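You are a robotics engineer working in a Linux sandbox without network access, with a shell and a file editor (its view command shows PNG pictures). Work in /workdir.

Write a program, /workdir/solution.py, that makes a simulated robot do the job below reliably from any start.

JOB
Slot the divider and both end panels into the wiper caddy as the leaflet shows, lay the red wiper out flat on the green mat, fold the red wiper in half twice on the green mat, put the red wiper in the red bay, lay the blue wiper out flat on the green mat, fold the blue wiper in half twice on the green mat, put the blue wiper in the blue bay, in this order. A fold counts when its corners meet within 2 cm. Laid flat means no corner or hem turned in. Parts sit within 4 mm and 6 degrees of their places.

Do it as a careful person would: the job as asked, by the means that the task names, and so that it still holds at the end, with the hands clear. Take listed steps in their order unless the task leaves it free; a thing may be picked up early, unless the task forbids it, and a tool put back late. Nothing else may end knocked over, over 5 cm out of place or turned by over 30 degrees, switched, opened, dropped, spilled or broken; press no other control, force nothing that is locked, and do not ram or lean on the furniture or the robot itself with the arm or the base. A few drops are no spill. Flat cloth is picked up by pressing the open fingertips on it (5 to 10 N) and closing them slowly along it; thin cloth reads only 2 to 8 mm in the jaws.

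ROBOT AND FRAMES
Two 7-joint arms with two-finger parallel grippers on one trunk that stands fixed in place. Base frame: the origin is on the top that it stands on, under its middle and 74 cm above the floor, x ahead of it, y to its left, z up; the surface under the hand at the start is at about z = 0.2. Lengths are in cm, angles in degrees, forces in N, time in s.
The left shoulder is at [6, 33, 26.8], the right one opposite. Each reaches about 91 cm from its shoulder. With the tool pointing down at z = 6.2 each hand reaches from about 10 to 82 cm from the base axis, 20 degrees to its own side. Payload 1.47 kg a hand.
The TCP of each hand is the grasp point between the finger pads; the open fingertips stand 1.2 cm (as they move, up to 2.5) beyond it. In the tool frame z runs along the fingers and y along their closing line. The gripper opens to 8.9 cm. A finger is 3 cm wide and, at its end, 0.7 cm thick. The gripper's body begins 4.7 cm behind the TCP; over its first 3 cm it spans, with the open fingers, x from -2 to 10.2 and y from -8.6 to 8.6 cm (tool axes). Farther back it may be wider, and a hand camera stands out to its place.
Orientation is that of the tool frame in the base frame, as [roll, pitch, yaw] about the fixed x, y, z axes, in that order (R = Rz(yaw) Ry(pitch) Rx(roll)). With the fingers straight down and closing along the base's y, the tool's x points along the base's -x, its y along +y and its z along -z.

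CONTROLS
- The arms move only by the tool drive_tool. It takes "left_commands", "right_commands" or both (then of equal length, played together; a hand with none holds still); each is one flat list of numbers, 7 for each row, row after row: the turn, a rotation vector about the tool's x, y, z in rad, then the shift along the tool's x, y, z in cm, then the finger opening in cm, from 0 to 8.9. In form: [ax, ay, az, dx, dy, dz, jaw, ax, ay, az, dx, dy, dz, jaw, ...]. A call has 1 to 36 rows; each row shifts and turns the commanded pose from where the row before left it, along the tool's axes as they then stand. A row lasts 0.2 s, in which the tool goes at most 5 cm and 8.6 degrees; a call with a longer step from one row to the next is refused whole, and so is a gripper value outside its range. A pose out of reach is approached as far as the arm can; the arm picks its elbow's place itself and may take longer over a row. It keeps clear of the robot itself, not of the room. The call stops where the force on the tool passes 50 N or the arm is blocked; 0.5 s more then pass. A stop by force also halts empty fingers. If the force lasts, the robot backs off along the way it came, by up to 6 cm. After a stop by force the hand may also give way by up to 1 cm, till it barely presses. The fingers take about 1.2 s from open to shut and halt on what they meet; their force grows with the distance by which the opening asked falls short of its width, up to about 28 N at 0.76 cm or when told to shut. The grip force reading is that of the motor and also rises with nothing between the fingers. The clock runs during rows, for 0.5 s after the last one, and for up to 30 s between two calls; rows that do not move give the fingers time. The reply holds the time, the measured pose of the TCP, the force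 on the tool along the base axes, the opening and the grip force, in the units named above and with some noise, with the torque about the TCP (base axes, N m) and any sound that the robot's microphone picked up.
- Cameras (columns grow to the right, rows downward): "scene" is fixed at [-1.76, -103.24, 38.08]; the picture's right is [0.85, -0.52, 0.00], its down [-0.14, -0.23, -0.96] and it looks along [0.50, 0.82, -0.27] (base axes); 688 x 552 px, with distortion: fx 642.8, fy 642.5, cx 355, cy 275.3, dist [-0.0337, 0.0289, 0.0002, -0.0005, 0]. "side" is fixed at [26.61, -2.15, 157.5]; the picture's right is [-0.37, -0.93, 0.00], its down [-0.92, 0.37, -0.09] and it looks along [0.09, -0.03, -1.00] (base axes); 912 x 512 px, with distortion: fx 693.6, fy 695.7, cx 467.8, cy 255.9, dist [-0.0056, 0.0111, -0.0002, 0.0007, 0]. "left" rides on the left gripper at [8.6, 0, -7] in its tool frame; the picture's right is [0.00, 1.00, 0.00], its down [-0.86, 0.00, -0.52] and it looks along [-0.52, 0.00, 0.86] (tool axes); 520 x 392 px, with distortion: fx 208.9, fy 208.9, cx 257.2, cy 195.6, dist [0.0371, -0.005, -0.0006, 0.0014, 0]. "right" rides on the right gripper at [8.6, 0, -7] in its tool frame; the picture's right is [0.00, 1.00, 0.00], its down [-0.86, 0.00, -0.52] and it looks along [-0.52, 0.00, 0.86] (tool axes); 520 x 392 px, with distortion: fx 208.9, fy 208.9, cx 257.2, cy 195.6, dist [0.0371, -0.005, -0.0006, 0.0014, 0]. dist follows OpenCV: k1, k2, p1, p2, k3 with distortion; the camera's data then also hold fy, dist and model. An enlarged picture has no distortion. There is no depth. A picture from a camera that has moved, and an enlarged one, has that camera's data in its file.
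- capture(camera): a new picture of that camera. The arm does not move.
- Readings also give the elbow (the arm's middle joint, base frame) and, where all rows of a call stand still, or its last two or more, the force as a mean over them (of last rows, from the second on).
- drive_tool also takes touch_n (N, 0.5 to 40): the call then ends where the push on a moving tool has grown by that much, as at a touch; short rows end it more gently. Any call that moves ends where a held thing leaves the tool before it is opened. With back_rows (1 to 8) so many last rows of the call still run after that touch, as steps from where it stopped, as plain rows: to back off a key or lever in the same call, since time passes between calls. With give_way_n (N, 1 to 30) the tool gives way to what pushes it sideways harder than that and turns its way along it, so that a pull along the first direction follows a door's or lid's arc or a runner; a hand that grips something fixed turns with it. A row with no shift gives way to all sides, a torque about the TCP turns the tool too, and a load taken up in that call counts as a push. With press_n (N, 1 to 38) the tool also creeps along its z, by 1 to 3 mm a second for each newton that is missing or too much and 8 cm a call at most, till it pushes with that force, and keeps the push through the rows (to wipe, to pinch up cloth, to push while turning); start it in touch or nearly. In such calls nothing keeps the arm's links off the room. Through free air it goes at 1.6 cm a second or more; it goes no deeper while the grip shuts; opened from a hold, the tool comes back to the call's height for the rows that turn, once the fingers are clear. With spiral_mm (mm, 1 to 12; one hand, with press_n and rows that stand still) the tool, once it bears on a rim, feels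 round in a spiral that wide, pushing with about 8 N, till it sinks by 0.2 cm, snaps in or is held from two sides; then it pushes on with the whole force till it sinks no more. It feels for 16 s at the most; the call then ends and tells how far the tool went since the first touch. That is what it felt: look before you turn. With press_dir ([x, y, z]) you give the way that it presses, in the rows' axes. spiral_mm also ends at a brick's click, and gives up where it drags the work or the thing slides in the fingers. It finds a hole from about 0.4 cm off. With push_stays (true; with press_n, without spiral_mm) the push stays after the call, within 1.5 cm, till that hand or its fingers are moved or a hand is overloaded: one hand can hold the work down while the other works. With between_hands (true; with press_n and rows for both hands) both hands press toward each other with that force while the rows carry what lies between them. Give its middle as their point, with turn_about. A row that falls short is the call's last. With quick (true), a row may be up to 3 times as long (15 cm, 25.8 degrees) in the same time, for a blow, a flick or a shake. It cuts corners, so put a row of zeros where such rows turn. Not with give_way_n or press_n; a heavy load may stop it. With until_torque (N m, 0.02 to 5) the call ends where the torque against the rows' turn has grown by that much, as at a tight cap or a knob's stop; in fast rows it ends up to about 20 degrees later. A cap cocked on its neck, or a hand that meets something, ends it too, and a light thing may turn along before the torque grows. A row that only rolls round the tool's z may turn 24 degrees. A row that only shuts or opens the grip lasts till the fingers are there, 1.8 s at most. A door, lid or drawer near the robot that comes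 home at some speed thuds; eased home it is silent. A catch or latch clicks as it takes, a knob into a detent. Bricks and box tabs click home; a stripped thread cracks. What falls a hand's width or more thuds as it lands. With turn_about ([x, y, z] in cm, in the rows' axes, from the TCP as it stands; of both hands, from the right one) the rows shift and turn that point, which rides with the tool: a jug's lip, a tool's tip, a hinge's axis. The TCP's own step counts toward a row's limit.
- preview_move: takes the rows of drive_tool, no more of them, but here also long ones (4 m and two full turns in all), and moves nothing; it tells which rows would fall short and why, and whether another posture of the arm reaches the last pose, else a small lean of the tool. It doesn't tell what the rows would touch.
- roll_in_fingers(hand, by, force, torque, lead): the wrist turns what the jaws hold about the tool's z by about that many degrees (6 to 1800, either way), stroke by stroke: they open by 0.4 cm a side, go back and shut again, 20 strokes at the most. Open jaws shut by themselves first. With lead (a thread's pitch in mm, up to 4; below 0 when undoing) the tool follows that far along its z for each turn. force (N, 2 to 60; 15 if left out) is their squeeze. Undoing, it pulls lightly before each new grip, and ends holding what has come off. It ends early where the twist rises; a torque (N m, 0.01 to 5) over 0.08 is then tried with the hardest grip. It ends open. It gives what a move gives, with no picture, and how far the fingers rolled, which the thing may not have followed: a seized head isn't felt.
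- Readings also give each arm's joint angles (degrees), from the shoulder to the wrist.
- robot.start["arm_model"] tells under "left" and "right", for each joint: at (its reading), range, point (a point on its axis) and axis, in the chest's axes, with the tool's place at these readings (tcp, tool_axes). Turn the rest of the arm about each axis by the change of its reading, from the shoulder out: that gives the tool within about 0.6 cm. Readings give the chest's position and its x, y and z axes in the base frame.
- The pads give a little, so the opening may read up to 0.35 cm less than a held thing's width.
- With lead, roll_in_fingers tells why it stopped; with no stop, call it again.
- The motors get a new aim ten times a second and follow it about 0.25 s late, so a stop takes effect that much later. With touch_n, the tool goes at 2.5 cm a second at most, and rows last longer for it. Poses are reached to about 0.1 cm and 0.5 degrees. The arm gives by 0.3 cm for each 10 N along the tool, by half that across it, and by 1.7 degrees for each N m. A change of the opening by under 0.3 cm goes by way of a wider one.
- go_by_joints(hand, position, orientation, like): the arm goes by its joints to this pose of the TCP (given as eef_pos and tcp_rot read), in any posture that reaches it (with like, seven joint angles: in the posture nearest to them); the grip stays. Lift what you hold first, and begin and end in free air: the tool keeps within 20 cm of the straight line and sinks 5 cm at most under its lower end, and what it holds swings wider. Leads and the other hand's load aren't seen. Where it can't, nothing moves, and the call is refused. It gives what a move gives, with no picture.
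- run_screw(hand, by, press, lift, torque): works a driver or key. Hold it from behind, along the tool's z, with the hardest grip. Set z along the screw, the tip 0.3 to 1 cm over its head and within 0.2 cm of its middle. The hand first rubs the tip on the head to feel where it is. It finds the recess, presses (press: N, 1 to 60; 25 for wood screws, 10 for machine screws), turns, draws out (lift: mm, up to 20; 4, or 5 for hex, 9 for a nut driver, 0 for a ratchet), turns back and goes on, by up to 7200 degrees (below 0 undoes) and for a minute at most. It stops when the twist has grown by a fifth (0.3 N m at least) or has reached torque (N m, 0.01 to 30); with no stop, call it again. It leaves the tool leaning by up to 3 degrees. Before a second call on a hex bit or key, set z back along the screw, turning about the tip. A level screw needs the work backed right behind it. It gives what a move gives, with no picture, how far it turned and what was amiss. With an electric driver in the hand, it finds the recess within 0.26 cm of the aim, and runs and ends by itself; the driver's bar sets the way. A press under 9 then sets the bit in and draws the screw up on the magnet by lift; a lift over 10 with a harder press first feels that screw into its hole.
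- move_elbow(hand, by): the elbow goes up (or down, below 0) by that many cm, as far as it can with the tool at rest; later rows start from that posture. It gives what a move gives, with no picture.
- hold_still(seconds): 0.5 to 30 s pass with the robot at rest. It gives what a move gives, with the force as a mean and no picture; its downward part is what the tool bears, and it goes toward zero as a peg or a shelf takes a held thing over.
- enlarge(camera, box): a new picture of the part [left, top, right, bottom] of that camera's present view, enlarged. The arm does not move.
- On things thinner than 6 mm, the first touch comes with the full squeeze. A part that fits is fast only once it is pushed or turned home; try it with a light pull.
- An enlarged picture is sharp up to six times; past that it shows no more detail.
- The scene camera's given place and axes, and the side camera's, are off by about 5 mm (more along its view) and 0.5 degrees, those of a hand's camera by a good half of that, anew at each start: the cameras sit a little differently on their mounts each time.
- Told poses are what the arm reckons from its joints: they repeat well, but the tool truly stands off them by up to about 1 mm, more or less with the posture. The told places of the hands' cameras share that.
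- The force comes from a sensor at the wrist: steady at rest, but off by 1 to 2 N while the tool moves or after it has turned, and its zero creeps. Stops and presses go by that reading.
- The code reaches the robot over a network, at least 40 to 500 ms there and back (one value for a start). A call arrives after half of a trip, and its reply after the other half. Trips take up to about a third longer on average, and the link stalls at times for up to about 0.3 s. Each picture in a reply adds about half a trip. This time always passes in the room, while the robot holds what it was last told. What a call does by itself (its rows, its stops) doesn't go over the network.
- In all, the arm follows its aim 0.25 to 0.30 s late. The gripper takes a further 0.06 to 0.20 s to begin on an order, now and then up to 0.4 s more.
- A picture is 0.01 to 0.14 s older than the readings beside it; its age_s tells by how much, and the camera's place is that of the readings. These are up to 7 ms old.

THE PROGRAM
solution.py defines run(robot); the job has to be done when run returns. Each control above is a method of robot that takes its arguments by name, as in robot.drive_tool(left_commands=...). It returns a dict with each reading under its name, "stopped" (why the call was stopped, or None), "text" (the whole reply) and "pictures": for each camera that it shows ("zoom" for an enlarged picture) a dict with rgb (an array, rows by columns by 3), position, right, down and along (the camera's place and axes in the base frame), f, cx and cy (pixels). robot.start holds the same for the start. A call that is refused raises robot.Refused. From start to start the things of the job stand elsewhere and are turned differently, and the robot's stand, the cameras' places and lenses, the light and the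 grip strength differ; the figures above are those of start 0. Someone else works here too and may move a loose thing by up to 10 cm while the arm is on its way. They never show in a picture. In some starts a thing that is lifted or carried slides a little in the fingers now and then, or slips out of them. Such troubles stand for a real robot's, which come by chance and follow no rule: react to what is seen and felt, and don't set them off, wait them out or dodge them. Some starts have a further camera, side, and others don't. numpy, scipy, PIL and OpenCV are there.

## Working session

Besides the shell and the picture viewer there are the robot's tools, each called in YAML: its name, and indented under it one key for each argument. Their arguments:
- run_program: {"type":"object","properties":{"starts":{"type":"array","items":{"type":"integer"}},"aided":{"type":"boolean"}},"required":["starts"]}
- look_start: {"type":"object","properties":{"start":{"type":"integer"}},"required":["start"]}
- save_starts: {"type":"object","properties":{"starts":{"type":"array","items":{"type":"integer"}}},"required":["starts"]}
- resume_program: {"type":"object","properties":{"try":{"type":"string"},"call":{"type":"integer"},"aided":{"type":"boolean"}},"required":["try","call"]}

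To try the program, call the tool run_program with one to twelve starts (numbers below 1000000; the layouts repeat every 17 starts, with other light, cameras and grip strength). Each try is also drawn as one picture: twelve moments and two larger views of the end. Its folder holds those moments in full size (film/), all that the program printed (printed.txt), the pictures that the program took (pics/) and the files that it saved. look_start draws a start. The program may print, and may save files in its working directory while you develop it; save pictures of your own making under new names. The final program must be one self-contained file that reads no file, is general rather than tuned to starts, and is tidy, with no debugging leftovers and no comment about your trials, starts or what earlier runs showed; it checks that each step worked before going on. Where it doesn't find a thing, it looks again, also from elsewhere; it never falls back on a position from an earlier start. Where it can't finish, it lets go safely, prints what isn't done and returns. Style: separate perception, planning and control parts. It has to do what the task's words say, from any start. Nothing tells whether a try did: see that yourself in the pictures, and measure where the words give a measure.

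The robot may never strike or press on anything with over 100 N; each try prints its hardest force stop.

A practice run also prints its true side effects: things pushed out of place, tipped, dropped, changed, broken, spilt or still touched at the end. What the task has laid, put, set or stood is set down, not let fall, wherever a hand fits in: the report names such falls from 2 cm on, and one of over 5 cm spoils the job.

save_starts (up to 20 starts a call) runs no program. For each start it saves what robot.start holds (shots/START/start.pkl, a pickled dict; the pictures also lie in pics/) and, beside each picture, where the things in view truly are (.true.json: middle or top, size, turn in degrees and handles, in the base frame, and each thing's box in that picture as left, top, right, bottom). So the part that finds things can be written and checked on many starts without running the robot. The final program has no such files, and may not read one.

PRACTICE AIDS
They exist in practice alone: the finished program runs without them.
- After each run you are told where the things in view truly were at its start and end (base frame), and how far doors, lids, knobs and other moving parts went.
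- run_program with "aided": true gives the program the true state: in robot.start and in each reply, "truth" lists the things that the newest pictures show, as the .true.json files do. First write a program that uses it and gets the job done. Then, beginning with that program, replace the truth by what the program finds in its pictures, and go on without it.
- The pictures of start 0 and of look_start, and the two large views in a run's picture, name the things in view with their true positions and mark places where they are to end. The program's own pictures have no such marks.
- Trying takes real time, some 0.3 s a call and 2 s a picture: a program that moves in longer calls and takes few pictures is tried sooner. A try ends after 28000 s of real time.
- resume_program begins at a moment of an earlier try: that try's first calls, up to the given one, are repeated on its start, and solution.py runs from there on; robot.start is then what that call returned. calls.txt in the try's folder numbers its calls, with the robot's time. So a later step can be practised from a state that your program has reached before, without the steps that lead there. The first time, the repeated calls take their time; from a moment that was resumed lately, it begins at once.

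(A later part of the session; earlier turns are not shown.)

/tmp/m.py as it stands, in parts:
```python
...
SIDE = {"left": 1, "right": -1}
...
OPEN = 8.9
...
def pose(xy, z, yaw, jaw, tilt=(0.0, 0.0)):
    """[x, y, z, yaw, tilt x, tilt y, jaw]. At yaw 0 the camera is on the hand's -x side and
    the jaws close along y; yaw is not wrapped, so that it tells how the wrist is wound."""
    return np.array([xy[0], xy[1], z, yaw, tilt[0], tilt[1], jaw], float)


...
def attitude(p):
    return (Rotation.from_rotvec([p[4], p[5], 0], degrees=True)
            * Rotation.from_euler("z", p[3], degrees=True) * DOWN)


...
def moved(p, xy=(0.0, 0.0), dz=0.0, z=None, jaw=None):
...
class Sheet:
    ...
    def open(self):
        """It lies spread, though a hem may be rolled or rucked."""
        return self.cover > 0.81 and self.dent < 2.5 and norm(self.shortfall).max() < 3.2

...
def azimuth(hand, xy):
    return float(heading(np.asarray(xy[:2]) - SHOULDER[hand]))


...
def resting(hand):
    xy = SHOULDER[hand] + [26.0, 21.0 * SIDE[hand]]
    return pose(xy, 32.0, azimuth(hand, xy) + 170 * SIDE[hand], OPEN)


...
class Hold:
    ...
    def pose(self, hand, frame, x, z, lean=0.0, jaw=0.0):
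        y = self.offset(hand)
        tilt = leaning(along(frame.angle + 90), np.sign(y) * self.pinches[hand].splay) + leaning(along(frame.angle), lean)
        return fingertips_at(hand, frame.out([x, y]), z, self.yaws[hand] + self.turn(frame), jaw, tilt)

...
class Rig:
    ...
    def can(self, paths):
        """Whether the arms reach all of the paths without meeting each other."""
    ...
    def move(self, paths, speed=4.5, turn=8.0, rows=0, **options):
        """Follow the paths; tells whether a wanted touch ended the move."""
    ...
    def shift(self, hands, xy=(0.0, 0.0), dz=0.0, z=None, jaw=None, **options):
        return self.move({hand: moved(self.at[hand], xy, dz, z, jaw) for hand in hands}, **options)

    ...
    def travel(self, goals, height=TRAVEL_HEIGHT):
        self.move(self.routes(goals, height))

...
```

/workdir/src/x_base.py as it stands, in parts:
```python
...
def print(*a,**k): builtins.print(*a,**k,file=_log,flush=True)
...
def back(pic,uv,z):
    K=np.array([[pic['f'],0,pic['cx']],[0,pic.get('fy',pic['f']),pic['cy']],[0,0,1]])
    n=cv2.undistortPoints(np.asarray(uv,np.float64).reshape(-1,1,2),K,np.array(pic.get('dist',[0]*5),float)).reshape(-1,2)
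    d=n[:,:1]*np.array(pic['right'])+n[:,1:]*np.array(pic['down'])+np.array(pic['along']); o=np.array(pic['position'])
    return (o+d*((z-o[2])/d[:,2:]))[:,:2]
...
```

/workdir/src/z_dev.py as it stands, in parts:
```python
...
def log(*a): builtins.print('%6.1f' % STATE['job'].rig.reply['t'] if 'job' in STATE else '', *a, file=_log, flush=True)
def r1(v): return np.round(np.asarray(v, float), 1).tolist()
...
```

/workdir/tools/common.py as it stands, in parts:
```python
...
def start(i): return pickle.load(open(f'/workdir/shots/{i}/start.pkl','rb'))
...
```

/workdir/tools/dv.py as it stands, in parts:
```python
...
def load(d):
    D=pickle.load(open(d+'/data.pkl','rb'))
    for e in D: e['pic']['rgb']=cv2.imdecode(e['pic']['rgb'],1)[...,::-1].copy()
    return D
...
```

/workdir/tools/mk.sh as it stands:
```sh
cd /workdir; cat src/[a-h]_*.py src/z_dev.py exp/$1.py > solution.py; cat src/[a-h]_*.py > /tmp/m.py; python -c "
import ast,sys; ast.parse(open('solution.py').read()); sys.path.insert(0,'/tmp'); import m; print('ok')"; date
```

```bash
cd /workdir; cat > /tmp/q6.py <<'EOF'
import pickle,sys,re,numpy as np
np.set_printoptions(precision=1,suppress=True,linewidth=200)
for s in (0,1,6,9,12,16,3,4):
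    L=open(f'runs/029_start{s}/log.txt').read().split('\n'); C=pickle.load(open(f'runs/029_start{s}/calls.pkl','rb'))
    seen=set()
    for i,l in enumerate(L):
        if 'TROUBLE' in l and re.search('out of reach|blocked|force on|left the',l) and 'hem of' not in l:
            t=float(l.split()[0])
            if t in seen: continue
            seen.add(t)
            k=min(range(len(C)),key=lambda k:abs(C[k][2]['t']-t)); c=C[k]
            print(s,l.strip()[:100],c[1], 'dt %.1f'%(c[2]['t']-C[k-1][2]['t']))
            x=[m for m in L[max(0,i-2):i] if '  ! ' in m]
            if x: print('     ',x[-1].strip()[:230])
            for h in ('left','right'): print('     ',h[0],np.array(c[2][h+'_eef_pos']),np.array(c[2][h+'_tcp_rot']).round(),np.array(c[2][h+'_joint angles']).round(),np.array(c[2][h+'_force']))
EOF
python /tmp/q6.py | cut -c1-240
```

```text
0 394.9   TROUBLE in fold_again a pose was out of reach {} dt 2.3
      392.6       ! left hand out of reach, approached as far as the arm can: row 6 (row 6: joint 1 at its end (1 is at the shoulder); short by 1.4 cm and 0.0 degrees)
      l [ 39.7 -11.3  15.1] [180.  12.   2.] [175. -71. -90.  90. -59.  91.  88.] [1.  0.5 0.7]
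      r [ 29.2 -13.8  14.9] [-176.   12. -177.] [-54.  85. 118. 155. -73. 103. -81.] [ 0.2  0.  -0.1]
1 121.8   TROUBLE in slot_panel stopped in row 8 (right hand): the held thing left the tool; the comma {} dt 2.3
      119.5       ! stopped in row 8 (right hand): the held thing left the tool; the commanded pose is now the measured one
      l [32.1 53.9 32.1] [180.  -0.  -0.] [-48. -28.   7. 128.   4.  80. -43.] [-0.1 -0.5 -0.2]
      r [34.8 14.6 14.9] [180.  -1.  90.] [  3.  43.  71. 102. -44.  68.  -3.] [ 1.2 -0.1  0. ]
1 236.3   TROUBLE in insert stopped in row 1 (left hand): the held thing left the tool; the commanded  {} dt 1.1
      235.2       ! stopped in row 1 (left hand): the held thing left the tool; the commanded pose is now the measured one
      l [38.5 39.3  8.9] [-180.    0.    0.] [-37. -14.  28. 156.  10.  37. -19.] [0.2 0.2 0. ]
      r [ 32.  -54.   31.9] [180.  -0.  61.] [-125.   71.  132.  123.  -49.  111.  -48.] [ 0.4 -0.5  0.1]
1 573.4   TROUBLE in spread a pose was out of reach {} dt 4.6
      568.8       ! left hand out of reach, approached as far as the arm can: row 19 (row 19: the arm would meet the robot's body; short by 0.7 cm and 0.0 degrees)
      l [28.4 36.   7.6] [-180.    0.   96.] [-155.   43.  137.  174.  -39.   48.  115.] [ 0.  -1.6  0.1]
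      r [28.1 15.6  6.9] [180.  -0.   4.] [ 51.  25.  16. 112. -10.  44.  68.] [0.2 1.6 0.5]
1 914.0   TROUBLE in slide_sheet stopped in row 7 (right hand): the arm was blocked (forearm on the ro {'press_n': 4.0} dt 2.1
      911.9       ! the right forearm leant on something, up to 55 N | hardest press of base, trunk or arm so far: 54 N | stopped in row 7 (right hand): the arm was blocked (forearm on the robot's body); the commanded pose is now the me
      l [26.  38.4  2.9] [179.   2.  -0.] [ 35. -48. -73. 174. -67.  51.  27.] [-0.7  0.7  0.8]
      r [26.3 14.7  2.9] [-180.   -0.   -2.] [127.  58. -70. 113.  64.  61.  29.] [-0.6  0.4  0.8]
1 1063.1   TROUBLE in slide_sheet stopped in row 9 (right hand): the arm was blocked (forearm on the r {'press_n': 4.0} dt 2.4
      1060.7       ! the right forearm leant on something, up to 56 N | hardest press of base, trunk or arm so far: 54 N | stopped in row 9 (right hand): the arm was blocked (forearm on the robot's body); the commanded pose is now the m
      l [24.6 38.   2.9] [179.   2.  -0.] [ 37. -72. -81. 176. -78.  74.  32.] [-0.1  0.4 -0.4]
      r [25.4 14.   2.9] [-180.   -0.   -1.] [129.  55. -69. 115.  63.  59.  29.] [-0.1  0.9  0.6]
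6 437.3   TROUBLE in spread stopped in row 7 (left hand): the held thing left the tool; the commanded  {'press_n': 7.0} dt 3.1
      434.2       ! stopped in row 7 (left hand): the held thing left the tool; the commanded pose is now the measured one
      l [25.7 27.7  3. ] [-180.    0.   82.] [ 43. -32. -45. 179. -44.  33. 123.] [-0.6  0.   1.4]
      r [25.7  6.9  3.7] [-180.   -0.   94.] [ 25.  19.  38. 134. -21.  33. -14.] [ 0.   0.1 -0.2]
6 493.9   TROUBLE in spread a pose was out of reach {} dt 0.9
      493.0       ! left hand out of reach, approached as far as the arm can: row 1 (row 1: the arm would meet the robot's body; short by 2.1 cm and 0.0 degrees)
      l [17.2 31.6  4.3] [-168.   18.   25.] [ 51. -55. -62. 178. -47.  73.  65.] [ 0.  -0.3 -0.2]
      r [16.3 10.1  6.3] [-180.    0.  121.] [ 30.  16.  46. 133. -19.  37. -30.] [0.3 0.1 0.1]
9 460.8   TROUBLE in spread stopped in row 9 (right hand): the force on the tool passed its limit at 5 {'press_n': 7.0} dt 11.4
      449.4       ! right hand out of reach, approached as far as the arm can: row 9 (row 9: the arm can't take that pose from this posture; short by 0.0 cm and 0.0 degrees) | stopped in row 9 (right hand): the force on the tool passed 
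      l [40.5 -1.   2.9] [180.   0.  86.] [-84. -35. 128. 123.  42.  42. 102.] [-0.4  0.1  1.5]
      r [ 37.7 -23.2   2.8] [178.  -1. -91.] [ 99.   4. -80. 156.   8.  25. 102.] [-7.2 -2.  13.8]
9 741.4   TROUBLE in fold_again a pose was out of reach {} dt 1.0
      740.4       ! left hand out of reach, approached as far as the arm can: row 1 (row 1: joint 1 at its end (1 is at the shoulder); short by 2.4 cm and 0.0 degrees)
      l [38.2 -9.9 14.8] [-177.   12.   -0.] [175. -67. -92.  92. -56.  92.  85.] [-0.5  0.6  0.9]
      r [ 29.5 -33.9  14.9] [174.  11. 151.] [  58.  -98.  -54.  171.  -65.   96. -103.] [1.  1.1 2.6]
12 720.7   TROUBLE in spread a pose was out of reach {} dt 5.6
      715.1       ! left hand out of reach, approached as far as the arm can: row 16 (row 16: the arm would meet the robot's body; short by 2.4 cm and 5.0 degrees)
      l [35.6 19.8 19.3] [180.   0.  91.] [  93.  114. -132.  139.   74.  136.   48.] [-0.2  0.   0.1]
      r [42.4 -5.1 18.3] [178.   1. 107.] [112.  -2. -74. 126.  -4.  53. -66.] [-0.5  1.3 -0.8]
12 822.4   TROUBLE in spread a pose was out of reach {} dt 7.2
      815.2       ! left hand out of reach, approached as far as the arm can: row 15 (row 15: the arm would meet the robot's body; short by 0.6 cm and 2.0 degrees)
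      l [35.4 18.2 19.5] [-180.   -0.   89.] [  91.  117. -135.  137.   76.  139.   48.] [ 0.  -0.2 -0.1]
      r [40.5 -4.4 19.1] [-178.   -2.  -44.] [ 76.  -4. -35. 128.  -5.  53.  88.] [-0.4  0.  -0.3]
16 471.9   TROUBLE in fold_again a pose was out of reach {} dt 2.8
      469.1       ! left hand out of reach, approached as far as the arm can: row 6 (row 6: joint 1 at its end (1 is at the shoulder); short by 0.7 cm and 0.0 degrees)
      l [ 39.5 -11.2  14.9] [-180.   12.    2.] [175. -67. -93.  90. -55.  88.  86.] [ 0.2 -0.1 -0.6]
      r [ 28.9 -12.7  14.9] [-176.   12. -178.] [  46.  -31.    2.  161.  -15.   46. -123.] [-4.5  3.   0.7]
16 841.0   TROUBLE in spread a pose was out of reach {} dt 8.2
      832.8       ! left hand out of reach, approached as far as the arm can: row 26 (row 26: the arm would meet the robot's body; short by 0.6 cm and 2.0 degrees)
      l [32.1 22.9 19.8] [180.  -0.  50.] [  90.  118. -137.  144.   67.  139.   -2.] [ 0.3 -0.2 -0.2]
      r [32.6 -9.2 19.4] [179.   3. -13.] [-59.  55. 114. 136. -46.  80.  93.] [ 1.7 -1.2 -0.1]
3 81.7   TROUBLE in slot_panel stopped in row 15 (right hand): the held thing left the tool; the comma {} dt 3.5
      78.2       ! heard: thud | stopped in row 15 (right hand): the held thing left the tool; the commanded pose is now the measured one
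      l [40.5 32.3 35.4] [ 180.  -12. -160.] [  62.  -27.  -48.  110.  -13.   98. -143.] [0.  0.5 0. ]
      r [ 54.7 -26.2  16.8] [180.  -4. -86.] [ 37.  10. -29. 117.   1.  55.  93.] [ 0.7 -0.3  0.1]
3 532.0   TROUBLE in fold_again stopped in row 5 (right hand): the held thing left the tool; the comma {'press_n': 7} dt 1.6
      530.4       ! stopped in row 5 (right hand): the held thing left the tool; the commanded pose is now the measured one
      l [29.3  9.7  3. ] [-177.   16. -171.] [ 32.  -2.  10. 163. -54.  12. -77.] [-0.1  2.1  2.5]
      r [39.  10.5  3. ] [180.   9.   8.] [ 61.  35. -11. 102.  16.  51.  32.] [-0.2  1.5  2.2]
4 289.1   TROUBLE in tauten stopped in row 4 (left hand): the held thing left the tool; the commanded  {'touch_n': 2.5} dt 1.3
      287.8       ! stopped in row 4 (left hand): the held thing left the tool; the commanded pose is now the measured one
      l [46.6  9.8 29.7] [-180.   -0.   80.] [ -1.  -2.  30. 108.   1.  74. 109.] [0.  0.1 0.1]
      r [46.5 -8.1 29.5] [180.  -0. -79.] [ 51.  -0. -19. 106.  -0.  74. 111.] [-0.1  0.3 -0.4]
```

```bash
cd /workdir; cat > /tmp/q7.py <<'EOF'
import pickle,sys,numpy as np
import matplotlib; matplotlib.use('Agg')
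EOF
python /tmp/q7.py 2>&1 | tail -1; python - <<'EOF'
import pickle,numpy as np
S=pickle.load(open('/workdir/shots/0/start.pkl','rb'))
for h in ('left','right'):
    M=S['arm_model'][h]; print(h, {k:v for k,v in M.items() if k!='joints'} if isinstance(M,dict) else type(M))
    if isinstance(M,dict) and 'joints' in M:
        for j in M['joints']: print('  ',j)
EOF
cat > /tmp/q8.py <<'EOF'
import pickle,sys,numpy as np,cv2
SH={'left':np.array([6,33,26.8]),'right':np.array([6,-33,26.8])}
ims=[]
for s in sys.argv[1:]:
    C=pickle.load(open(f'/workdir/runs/{s}/calls.pkl','rb'))
    for h in SH:
        im=np.full((200,1500,3),255,np.uint8); T=np.array([c[2]['t'] for c in C]); J=np.array([c[2][h+'_joint angles'] for c in C]); P=np.array([c[2][h+'_eef_pos'] for c in C])-SH[h]
        az=np.degrees(np.arctan2(P[:,1],P[:,0]))*(1 if h=='right' else -1)
        for y in (-90,0,90): cv2.line(im,(0,100-y//2),(1500,100-y//2),(200,200,200))
        for v,col in ((J[:,0]-az,(0,0,255)),(J[:,1],(0,160,0)),(J[:,2],(255,0,0)),(np.hypot(P[:,0],P[:,1])*2-180,(0,0,0))):
            cv2.polylines(im,[np.int32(np.c_[T*1500/900,100-v/2])],False,col,1,cv2.LINE_AA)
        cv2.putText(im,f'{s} {h}: j1-az red, j2 green, j3 blue, radius black',(3,12),0,.45,(0,0,0)); ims.append(im)
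cv2.imwrite('/workdir/v/a.png',np.vstack(ims))
EOF
python /tmp/q8.py 029_start0 029_start12 029_start9
```

```text
ModuleNotFoundError: No module named 'matplotlib'
left {'at': [50.12, -17.4, -12.19, 116.3, -3.67, 80.76, -140.93], 'range': [[-175.0, 175.0], [-116.0, 118.0], [-175.0, 175.0], [-3.0, 181.0], [-175.0, 175.0], [-95.0, 178.0], [-175.0, 175.0]], 'point': [[6.0, 33.0, 0.0], [6.0, 33.0, 0.0], [0.38, 39.72, 27.96], [4.37, 36.68, 29.5], [31.9, 14.97, 31.63], [31.9, 14.97, 31.63], [37.8, 10.18, 21.92]], 'axis': [[0.0, 0.0, -1.0], [0.7674, 0.6411, 0.0], [0.1917, -0.2294, -0.9543], [0.621, 0.7813, -0.0631], [-0.7663, 0.622, 0.1608], [0.6302, 0.7764, 0.0], [0.0001, -0.0001, 1.0]], 'slides': [False, False, False, False, False, False, False], 'tcp': [37.8, 10.19, 6.94], 'tool_axes': [[-1.0, 0.0, 0.0001], [0.0, 1.0, 0.0001], [-0.0001, 0.0001, -1.0]]}
right {'at': [65.45, -25.58, -39.71, 130.73, -17.04, 70.31, -145.55], 'range': [[-175.0, 175.0], [-116.0, 118.0], [-175.0, 175.0], [-3.0, 181.0], [-175.0, 175.0], [-95.0, 178.0], [-175.0, 175.0]], 'point': [[6.0, -33.0, 0.0], [6.0, -33.0, 0.0], [0.74, -44.51, 26.43], [5.31, -42.59, 28.18], [35.23, -24.78, 23.61], [35.23, -24.78, 23.61], [41.49, -20.47, 13.91]], 'axis': [[0.0, 0.0, 1.0], [-0.9096, 0.4155, 0.0], [-0.1794, -0.3927, 0.902], [-0.4603, 0.8438, 0.2758], [0.7759, 0.5333, -0.337], [-0.5665, 0.8241, 0.0], [0.0, 0.0, -1.0]], 'slides': [False, False, False, False, False, False, False], 'tcp': [41.49, -20.47, -1.07], 'tool_axes': [[-1.0, -0.0009, 0.0], [-0.0009, 1.0, 0.0], [0.0, 0.0, -1.0]]}
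```

View /workdir/v/a.png

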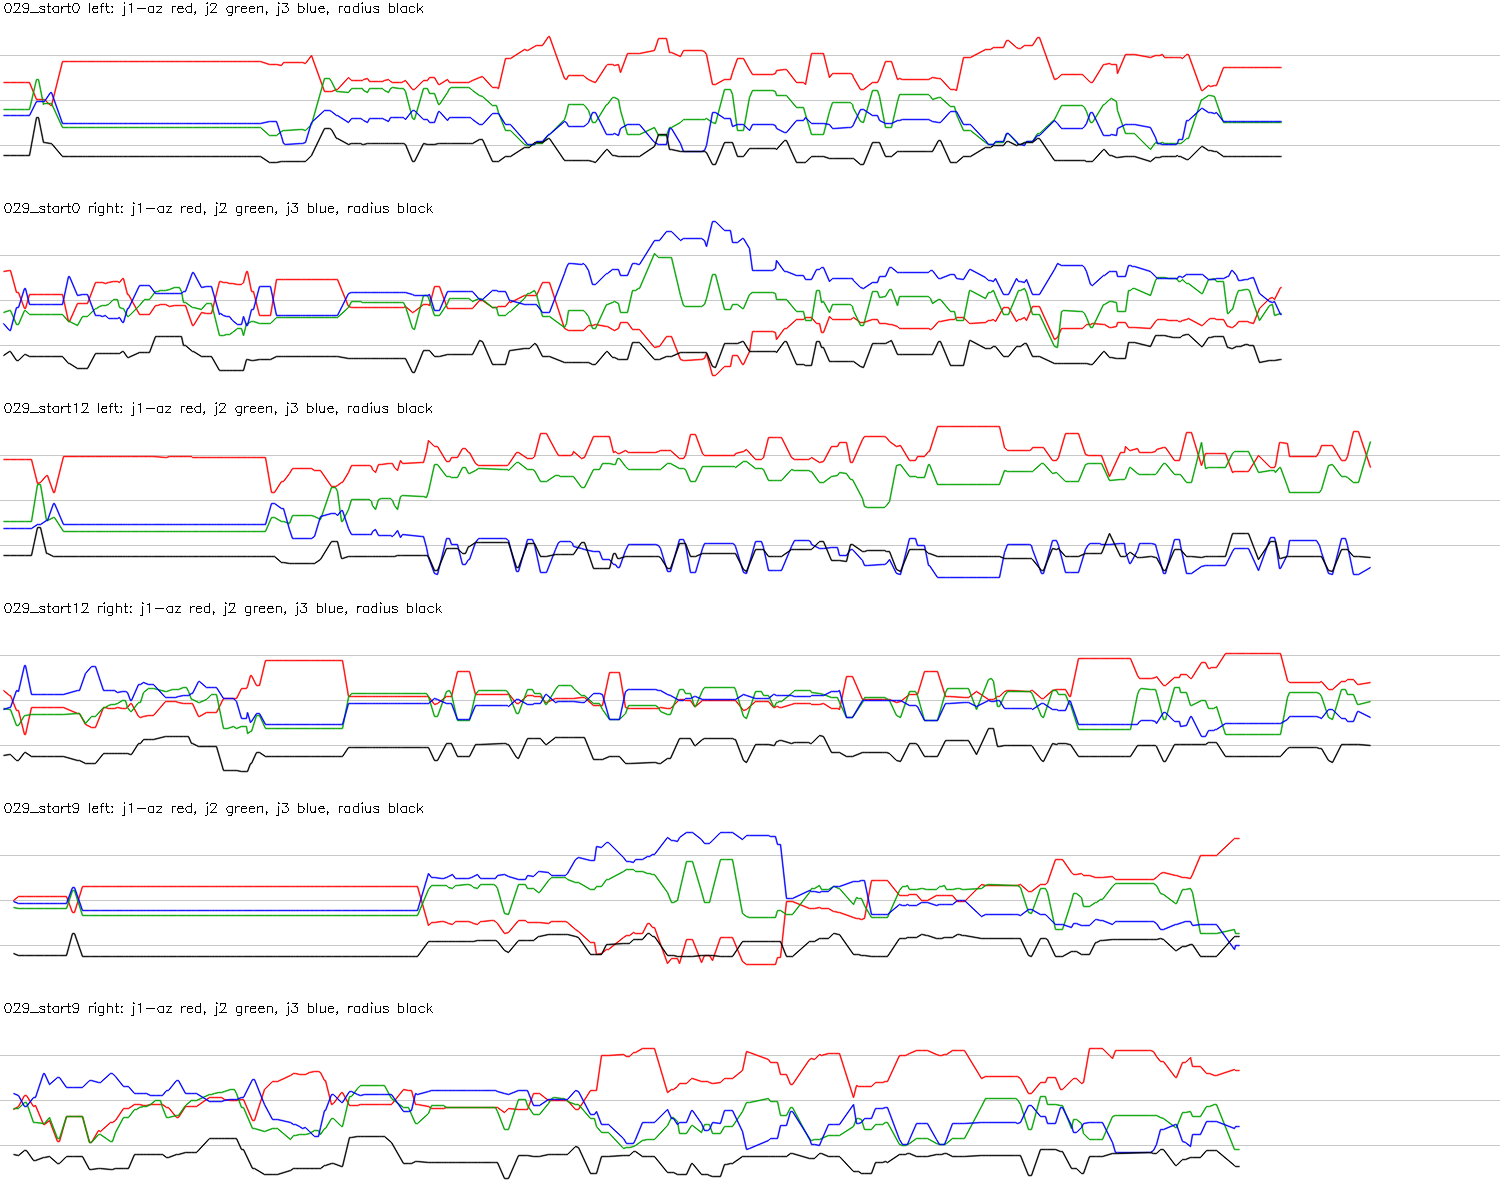

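```bash
cd /workdir; head -c 900 runs/029_start0/calls.txt; echo; ls runs/029_start0; grep -l "go_by_joints\|move_elbow" -r exp old src 2>/dev/null | head; ls exp | tr '\n' ' '
```

```text
1 2.2 s drive_tool
2 2.3 s capture
3 2.5 s preview_move
4 5.7 s drive_tool
5 6.5 s drive_tool
6 6.5 s enlarge
7 6.7 s preview_move
8 10.1 s drive_tool
9 10.9 s drive_tool
10 10.9 s enlarge
11 11.0 s preview_move
12 14.4 s drive_tool
13 15.2 s drive_tool
14 15.3 s enlarge
15 17.9 s drive_tool
16 18.0 s preview_move
17 22.0 s drive_tool
18 22.8 s drive_tool
19 22.9 s enlarge
20 24.0 s preview_move
21 26.0 s drive_tool
22 26.8 s drive_tool
23 26.8 s capture
24 26.9 s preview_move
25 30.3 s drive_tool
26 31.1 s drive_tool
27 31.2 s capture
28 37.2 s drive_tool
29 37.2 s preview_move
30 37.3 s preview_move
31 40.9 s drive_tool
32 41.7 s drive_tool
33 41.8 s enlarge
34 46.3 s drive_tool
35 49.6 s drive_tool
36 51.3 s drive_tool
37 52.2 s drive_tool
38 57.0 s drive_tool
39 58.0 s drive_tool
40 59.8 s drive_tool
41 61.6 s drive_tool
42 63.0 s drive_tool
43 65.0 s drive_tool
44 68.1 s drive_tool

calls.pkl
calls.txt
data.pkl
film
film.png
log.txt
pics
printed.txt
solution.py
e1.py e10.py e11.py e12.py e13.py e14.py e15.py e16.py e2.py e3.py e4.py e5.py e6.py e7.py e8.py e9.py f1.py f2.py f3.py f4.py p1.py 
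```

```bash
cd /workdir; cat > exp/k1.py <<'EOF'
def experiment(job):
    rig = job.rig; R = rig.robot; h = 'left'
    def show(tag):
        r = rig.reply; J = np.array(r[h + '_joint angles']); log(tag, r1(r[h + '_eef_pos']), r1(r[h + '_tcp_rot']), 'az', round(-azimuth(h, r[h + '_eef_pos'])), J.round().astype(int).tolist(), r1(r[h + '_elbow']))
    def joints(p, j2=0, j4=120, j6=70):
        az = azimuth(h, p); like = [-SIDE[h] * az, j2, 0, j4, 0, j6, SIDE[h] * (p[3] - az) - 180]
        try: rig.reply = R.go_by_joints(hand=h, position=[float(v) for v in p[:3]], orientation=[float(v) for v in attitude(p).as_euler('xyz', degrees=True)], like=[float(v) for v in like])
        except R.Refused as e: log('refused', e); return
        rig.at[h] = p.copy(); show('JOINTS')
    rig.travel({'right': resting('right')}); show('start')
    joints(pose((32, 33), 25, 40, OPEN), -30, 150, 50)
    for k in range(4): rig.move({h: rig.at[h] + [0, 0, 0, 70, 0, 0, 0]}); show('yaw')
    joints(rig.at[h], -30, 150, 50)
    for k in range(4): rig.shift([h], (4, -10)); show('across')
    rig.reply = R.move_elbow(hand=h, by=30); show('ELBOW')
    for k in range(2): rig.move({h: rig.at[h] - [0, 0, 0, 120, 0, 0, 0]}); show('yaw')
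    for k in range(4): rig.shift([h], (-4, 10)); show('back')
    for k in range(3): rig.shift([h], (-2, 10)); show('out')
    rig.reply = R.move_elbow(hand=h, by=30); show('ELBOW')
    joints(pose((40, 0), 25, 200, OPEN))
    joints(pose((30, 50), 35, 60, OPEN))
    joints(pose((30, 20), 15, 0, OPEN, (0, 12)))
    joints(pose((30, 20), 15, 290, OPEN, (0, 12)))
    for k in range(2): rig.shift([h], dz=10); show('up')
    rig.shift([h], dz=-20); show('down')
    rig.move({h: pose((40, 0), 25, 100, OPEN)}, speed=12, turn=24, quick=True); show('quick'); rig.shift([h]); show('still')
    rig.move({h: pose((30, 50), 35, 260, OPEN)}, speed=9, turn=16, quick=True); show('quick'); rig.shift([h]); show('still')
    joints(pose((40, -50), 30, 100, OPEN))
    joints(pose((32, -40), 32, 100, OPEN))
    for x in (24, 22, 20, 18): joints(pose((x, 33), 15, 90, OPEN), -30, 160, 30); log(rig.can({h: moved(rig.at[h], z=2.9)}))
EOF
sh tools/mk.sh k1
```

```text
ok
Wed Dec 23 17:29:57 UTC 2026
```

run_program:
  starts: [0]

```text
start 0: the program ran to its end; ended at 81 s after 43 calls; force stops 0; side effects: none; picture: runs/030_start0/film.png
truly, at the start (base frame, cm): caddy end panel middle [24.2, -4.3, 4.5], turned -141.0 degrees; caddy divider middle [24.1, -22.2, 2.7], turned 8.0 degrees; caddy end panel middle [41.3, -18.9, 4.5], turned -111.0 degrees; red wiper middle [25.8, 26.7, 1.8], its own corners [[33.6, 17.7, 0.1], [29.2, 27.1, 0.1], [24.3, 36.8, 0.1], [23.5, 18.6, 0.6]], 24% lying open; green mat top [47.3, -19.0, 0.2], turned 90.0 degrees; red bay top [32.6, -41.0, 0.6], turned 90.0 degrees; blue wiper middle [53.6, 26.9, 1.7], its own corners [[60.3, 21.1, 0.1], [55.9, 27.6, 0.1], [44.2, 37.1, 0.1], [54.5, 22.0, 2.5]], 24% lying open; blue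 bay top [50.4, -41.0, 0.6], turned 90.0 degrees; wiper caddy leaflet middle [61.0, -8.4, 13.5], turned -91.0 degrees; wiper caddy middle [41.5, -41.0, 3.0], turned -90.0 degrees
truly, at the end (base frame, cm): caddy end panel middle [24.2, -4.3, 4.5], turned -141.0 degrees; caddy divider middle [24.1, -22.2, 2.7], turned 8.0 degrees; caddy end panel middle [41.3, -18.9, 4.5], turned -111.0 degrees; red wiper middle [25.8, 26.7, 1.8], its own corners [[33.6, 17.7, 0.1], [29.2, 27.1, 0.1], [24.3, 36.8, 0.1], [23.5, 18.6, 0.6]], 24% lying open; green mat top [47.3, -19.0, 0.2], turned 90.0 degrees; red bay top [32.6, -41.0, 0.6], turned 90.0 degrees; blue wiper middle [53.6, 26.9, 1.7], its own corners [[60.3, 21.1, 0.1], [55.9, 27.6, 0.1], [44.2, 37.1, 0.1], [54.5, 22.0, 2.5]], 24% lying open; blue bay top [50.4, -41.0, 0.6], turned 90.0 degrees; red hose plug middle [32.2, -58.6, 0.8], turned 0.0 degrees; red hose plug middle [24.2, -58.6, 0.8], turned 0.0 degrees; blue hose plug middle [28.2, -64.1, 0.8], turned 0.0 degrees; blue hose plug middle [36.2, -64.1, 0.8], turned 0.0 degrees; wiper caddy middle [41.5, -41.0, 3.0], turned -90.0 degrees; yellow hose plug middle [40.2, -70.6, 0.8], turned 0.0 degrees
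```

```bash
cd /workdir; cat runs/030_start0/log.txt | sed 's/, /,/g' | cut -c1-200
```

```text
   6.3 start [37.8,10.2,33.7] [-180.0,0.0,-180.0] az 36 [50,-17,-12,116,-4,81,-141] [4.4,36.7,56.3]
   8.1 JOINTS [32.0,33.0,24.9] [-179.8,0.1,-139.9] az 0 [4,-45,-3,150,-2,74,-138] [-10.8,34.6,51.3]
  10.5 yaw [32.0,33.0,24.9] [179.9,0.2,-69.7] az 0 [-13,-45,10,150,8,75,-78] [-10.3,28.2,51.2]
  12.9 yaw [32.0,33.0,25.0] [-179.9,0.2,0.1] az 0 [-32,-49,24,149,18,78,-19] [-9.0,21.2,49.7]
  15.3 yaw [32.0,33.0,25.0] [-179.9,-0.2,70.1] az 0 [-50,-57,36,148,29,84,38] [-6.0,13.9,46.3]
  17.7 yaw [32.0,33.0,25.0] [179.9,-0.3,140.2] az 0 [-68,-70,44,146,40,96,95] [-0.5,7.4,40.5]
  19.7 JOINTS [32.0,33.0,25.0] [-180.0,0.0,139.9] az 0 [-2,-44,2,150,1,74,139] [-10.7,32.2,51.5]
  21.7 across [36.0,23.2,25.0] [-180.0,0.1,139.9] az 18 [2,-33,14,142,8,70,151] [-5.5,32.1,54.2]
  22.9 across [40.0,13.0,25.0] [179.9,-0.1,139.8] az 30 [3,-17,25,129,8,67,164] [1.9,31.0,56.2]
  25.3 across [43.9,3.2,25.0] [179.9,-0.2,139.9] az 38 [-67,-50,79,107,49,87,143] [2.2,10.9,46.3]
  26.6 across [47.9,-6.9,25.0] [180.0,0.0,139.8] az 44 [-84,-53,94,83,53,91,154] [8.8,9.0,44.2]
  26.6       ! left hand out of reach,approached as far as the arm can: row 1
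  28.2 ELBOW [47.9,-6.9,25.1] [180.0,0.0,139.8] az 44 [-106,-25,141,86,16,75,173] [13.5,18.4,51.6]
  32.6 yaw [48.0,-7.0,25.0] [180.0,0.0,20.0] az 44 [-110,-24,147,86,13,74,55] [14.3,19.1,51.8]
  36.1 yaw [47.9,-7.0,25.0] [-180.0,-0.1,-100.0] az 44 [-111,-24,148,86,13,74,-64] [14.3,19.2,51.8]
  38.1 back [44.0,3.0,25.0] [-180.0,0.0,-99.9] az 38 [-103,-3,141,111,2,67,-63] [10.5,28.5,55.9]
  39.3 back [40.0,13.0,25.0] [-179.9,-0.1,-99.9] az 31 [-109,19,144,129,-12,67,-59] [7.0,39.4,55.9]
  40.5 back [36.0,23.0,25.0] [-179.9,-0.2,-99.9] az 19 [-120,39,147,141,-21,73,-61] [0.9,47.3,52.4]
  41.7 back [32.0,33.0,25.0] [-179.9,-0.2,-99.9] az 0 [-132,56,145,148,-28,84,-69] [-6.5,51.4,46.6]
  42.9 out [30.0,43.0,25.1] [-179.9,-0.2,-99.8] az -23 [-141,65,139,147,-37,91,-82] [-11.1,51.5,42.6]
  44.1 out [27.9,53.0,25.0] [-179.9,-0.2,-99.9] az -42 [-146,69,130,140,-45,96,-95] [-13.5,50.9,40.5]
  45.3 out [25.9,63.0,25.0] [-179.9,-0.2,-99.9] az -56 [-146,69,122,130,-53,99,-108] [-13.5,51.3,39.8]
  45.3       ! left hand out of reach,approached as far as the arm can: row 1
  46.6 ELBOW [26.0,63.0,25.1] [179.9,0.0,-99.9] az -56 [-173,39,128,133,-31,76,-128] [-9.4,39.2,51.5]
  52.1 JOINTS [40.1,-0.1,25.0] [-179.8,0.0,19.9] az 44 [28,0,16,113,0,67,64] [9.9,29.3,56.1]
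  57.7 JOINTS [30.0,50.0,35.0] [179.8,0.1,-120.0] az -35 [-15,-37,-14,128,-8,88,-146] [-7.5,30.7,53.3]
  59.7 JOINTS [29.9,20.0,15.0] [179.9,-12.0,-179.9] az 29 [48,-26,-22,153,-5,63,-149] [1.6,40.7,55.2]
  65.8 JOINTS [30.0,20.0,15.0] [-168.7,-4.0,109.6] az 28 [2,-26,22,152,15,64,123] [-2.5,31.4,55.3]
  67.0 up [29.9,20.0,25.0] [-168.8,-3.9,109.6] az 29 [2,-33,18,140,13,83,124] [-5.8,31.7,54.1]
  68.2 up [29.9,20.0,35.0] [-168.8,-3.9,109.6] az 28 [1,-32,16,123,12,99,124] [-5.3,31.7,54.3]
  69.8 down [30.0,20.1,15.0] [-168.5,-4.1,109.5] az 28 [2,-26,22,152,15,65,123] [-2.5,31.4,55.3]
  72.2 quick [39.9,0.0,24.9] [179.7,0.2,-80.4] az 44 [27,0,17,113,0,67,-36] [9.9,29.3,56.1]
  73.0 still [40.0,0.0,25.0] [179.8,0.1,-80.0] az 44 [27,0,17,113,0,67,-36] [9.8,29.3,56.1]
  75.6 quick [29.9,50.2,35.0] [180.0,0.3,80.4] az -36 [-25,-36,-8,128,-4,88,50] [-6.0,28.2,53.6]
  76.4 still [29.9,50.1,35.0] [-179.9,0.0,80.2] az -35 [-25,-36,-7,128,-4,87,50] [-6.1,28.2,53.6]
  76.4 refused it found no way there; nothing moved
  76.4 refused it found no way there; nothing moved
  80.0 JOINTS [24.0,33.0,15.0] [179.7,-0.1,-90.2] az 0 [1,-65,-2,175,-1,71,-89] [-18.3,33.7,43.9]
  80.0 True
  81.0 JOINTS [22.0,33.0,15.0] [179.9,0.1,-90.0] az 0 [1,-74,-1,177,-1,77,-89] [-20.7,33.7,40.0]
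  81.0       preview: left hand would fall short: row 1 (row 1: joint 2,4 at its end (1 is at the shoulder); short by 3.8 cm and 0.0 degrees;
  81.0 False
  81.0 refused it found no way there; nothing moved
  81.0       preview: left hand would fall short: row 1 (row 1: joint 2,4 at its end (1 is at the shoulder); short by 3.8 cm and 0.0 degrees;
  81.0 False
  81.0 refused it found no way there; nothing moved
  81.0       preview: left hand would fall short: row 1 (row 1: joint 2,4 at its end (1 is at the shoulder); short by 3.8 cm and 0.0 degrees;
  81.0 False
  81.0 end; real 84
```

```bash
cd /workdir; sed -n 1,60p runs/029_start7/log.txt | grep -v preview | sed -E 's/, /,/g; s/ +/ /g; s/np.float64//g' | cut -c1-190 | head -34; echo; sed -n '1,/VARIANT/p' runs/029_start1/log.txt | grep -v preview | sed -E 's/, /,/g; s/ +/ /g' | cut -c1-150 | tail -n +8 | head -34
```

```text
 28.6 survey [36.45,-50.98] -0.16 {'left': [0.0,0.0,0.0,0.0,0.0,0.0],'right': [-0.18,0.04,0.45,-0.22,-0.35,-0.12]}
 28.6 > insert divider 0.0
 43.6 look_over_mat [16.4,3.4] -0.2 room 16.0 spot [32.3,-11.9] [('end panel',0.66,[21.4,-24.6]),('end panel',0.63,[38.1,-22.5]),('divider',0.58,[27.2,-26.4])]
 50.2 plan_transfer right (180,48,6.5) pick [27.6,-32.9,4.9,-85.8] place [36.4,-57.5,4.3,-90.2]
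 54.8 inspect #7 right 0.62 err [-0.01,-0.11] -0.0 yaw -86
 92.7 slot_panel True 0.71
 99.7 is_seated #8 True score 0.63 off [-0.03,-0.11] 0.2 caddy [36.42,-50.99] -0.1 TRUE ([36.5,-51.0,3.0],-90.0) ([36.5,-51.1,3.1],-90.0,0)
 99.7 > insert end panel 17.8
 99.7 plan_transfer right (180,0,0.0) pick [38.1,-22.5,6.7,-283.1] place [54.2,-51.0,6.1,-270.1]
 103.4 inspect #9 right 0.64 err [0.06,-0.14] -0.3 yaw -283
 117.4 ! stopped in row 8 (right hand): the held thing left the tool; the commanded pose is now the measured one
 119.4 TROUBLE in slot_panel stopped in row 8 (right hand): the held thing left the tool; the commanded pose is now the measured one
 119.4 TROUBLE in insert stopped in row 8 (right hand): the held thing left the tool; the commanded pose is now the measured one
 119.4 > let_go
 125.7 is_seated #10 False score 0.09 off [0.5,0.33] -1.5 caddy [36.46,-50.99] -0.2 TRUE ([36.5,-51.0,3.0],-90.0) ([38.1,-22.3,4.5],-103.0,0)
 125.7 > insert end panel 17.8
 135.0 look_over_mat [16.5,3.3] -0.2 room 16.0 spot [32.4,-12.0] [('end panel',0.7,[21.5,-24.6]),('end panel',0.69,[38.0,-22.3])]
 135.0 plan_transfer right (180,0,0.0) pick [38.0,-22.3,6.7,-283.4] place [54.3,-51.1,6.1,-270.2]
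 139.2 inspect #13 right 0.69 err [-0.02,-0.11] -0.5 yaw -283
 160.8 ! stopped in row 7 (right hand): the held thing left the tool; the commanded pose is now the measured one
 162.9 TROUBLE in slot_panel stopped in row 7 (right hand): the held thing left the tool; the commanded pose is now the measured one
 162.9 TROUBLE in insert stopped in row 7 (right hand): the held thing left the tool; the commanded pose is now the measured one
 162.9 > let_go
 169.8 is_seated #14 True score 0.55 off [-0.07,0.11] -0.1 caddy [36.47,-50.99] -0.1 TRUE ([36.5,-51.0,3.0],-90.0) ([54.3,-50.9,4.9],-90.0,0)
 169.8 > insert end panel -17.8
 178.3 look_over_mat [16.4,3.4] -0.1 room 16.0 spot [32.3,-11.9] [('end panel',0.69,[21.5,-24.5]),('end panel',0.32,[18.2,11.3])]
 178.3 plan_transfer right (0,0,0.0) pick [21.5,-24.5,6.7,-267.8] place [18.7,-51.0,6.1,-270.1]
 182.7 inspect #17 right 0.67 err [0.02,-0.02] -0.6 yaw -268
 193.5 ! stopped in row 16 (right hand): the held thing left the tool; the commanded pose is now the measured one
 197.3 TROUBLE in slot_panel stopped in row 16 (right hand): the held thing left the tool; the commanded pose is now the measured one
 197.3 TROUBLE in insert stopped in row 16 (right hand): the held thing left the tool; the commanded pose is now the measured one
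 197.3 > let_go
 202.9 is_seated #18 False score 0.16 off [0.58,-0.98] -0.9 caddy [36.45,-51.0] -0.1 TRUE ([36.5,-51.0,3.0],-90.0) ([24.2,-35.0,7.5],-104.0,23)
 202.9 > insert end panel -17.8

 81.5 is_seated #9 False score 0.11 off [-0.25,0.24] 0.2 caddy [41.55,-5.95] 0.1 TRUE ([41.5,-6.0,3.0],-90.0) ([33.5,17.5,2.7],-90.0,0)
 81.5 > insert divider 0.0
 96.6 look_over_mat [21.3,48.5] 0.1 room 14.6 spot [35.9,25.8] [('end panel',0.69,[38.3,39.3]),('divider',0.66,[33.4,17.6]),('end panel',0.63,[24.4,17
 101.8 plan_transfer right (180,0,0.0) pick [33.4,17.6,4.7,-89.9] place [41.6,-6.0,4.1,-89.9]
 108.5 inspect #12 right 0.62 err [-0.1,-0.08] -0.0 yaw -90
 119.5 ! stopped in row 8 (right hand): the held thing left the tool; the commanded pose is now the measured one
 121.8 TROUBLE in slot_panel stopped in row 8 (right hand): the held thing left the tool; the commanded pose is now the measured one
 121.8 TROUBLE in insert stopped in row 8 (right hand): the held thing left the tool; the commanded pose is now the measured one
 121.8 > let_go
 130.6 is_seated #13 False score 0.11 off [-0.02,-0.02] 1.0 caddy [41.52,-5.95] 0.2 TRUE ([41.5,-6.0,3.0],-90.0) ([33.6,17.4,2.7],-90.0,0)
 130.6 > insert divider 0.0
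 140.0 look_over_mat [21.2,48.9] 0.2 room 14.6 spot [35.8,25.8] [('end panel',0.67,[24.4,17.4]),('divider',0.62,[33.6,17.6]),('end panel',0.61,[38.4,3
 140.0 plan_transfer right (0,0,0.0) pick [33.6,17.6,4.7,-90.3] place [41.5,-5.9,4.1,-89.8]
 144.6 inspect #16 right 0.64 err [-0.12,-0.03] -0.1 yaw -90
 171.5 slot_panel True -0.09
 178.6 is_seated #17 True score 0.60 off [-0.12,-0.07] 1.0 caddy [41.5,-5.93] -0.1 TRUE ([41.5,-6.0,3.0],-90.0) ([41.4,-6.0,3.1],-90.0,0)
 178.6 > insert end panel 17.8
 182.9 plan_transfer left (180,0,0.0) pick [38.4,39.4,6.7,179.8] place [59.3,-6.0,6.1,89.9]
 186.4 inspect #18 left 0.66 err [0.17,-0.01] -0.1 yaw 180
 223.2 slot_panel False 2.7
 235.2 ! stopped in row 1 (left hand): the held thing left the tool; the commanded pose is now the measured one
 236.3 TROUBLE in insert stopped in row 1 (left hand): the held thing left the tool; the commanded pose is now the measured one
 236.3 > let_go
 242.8 is_seated #19 False score 0.11 off [0.46,0.53] -3.7 caddy [41.53,-5.91] -0.0 TRUE ([41.5,-6.0,3.0],-90.0) ([24.4,17.2,4.5],-65.0,0)
 242.8 > insert end panel 17.8
 255.2 look_over_mat [21.3,48.7] 0.0 room 14.6 spot [35.9,25.9] [('end panel',0.67,[24.5,17.3]),('end panel',0.59,[39.9,39.5]),('end panel',0.39,[38.1
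 261.2 plan_transfer left (180,0,0.0) pick [39.9,39.5,6.7,179.9] place [59.3,-5.9,6.1,90.0]
 264.7 inspect #22 left 0.66 err [0.12,-0.0] -0.7 yaw 180
 293.9 slot_panel True -0.1
 302.3 is_seated #23 True score 0.55 off [0.07,0.07] -0.2 caddy [41.55,-5.92] 0.1 TRUE ([41.5,-6.0,3.0],-90.0) ([59.4,-5.9,4.9],90.0,0)
 302.3 > insert end panel -17.8
 306.8 plan_transfer right (180,0,0.0) pick [24.5,17.3,6.7,-65.4] place [23.7,-6.0,6.1,-89.9]
 312.5 inspect #24 right 0.59 err [-0.06,-0.05] 0.5 yaw -65
 339.9 slot_panel True -0.11
```

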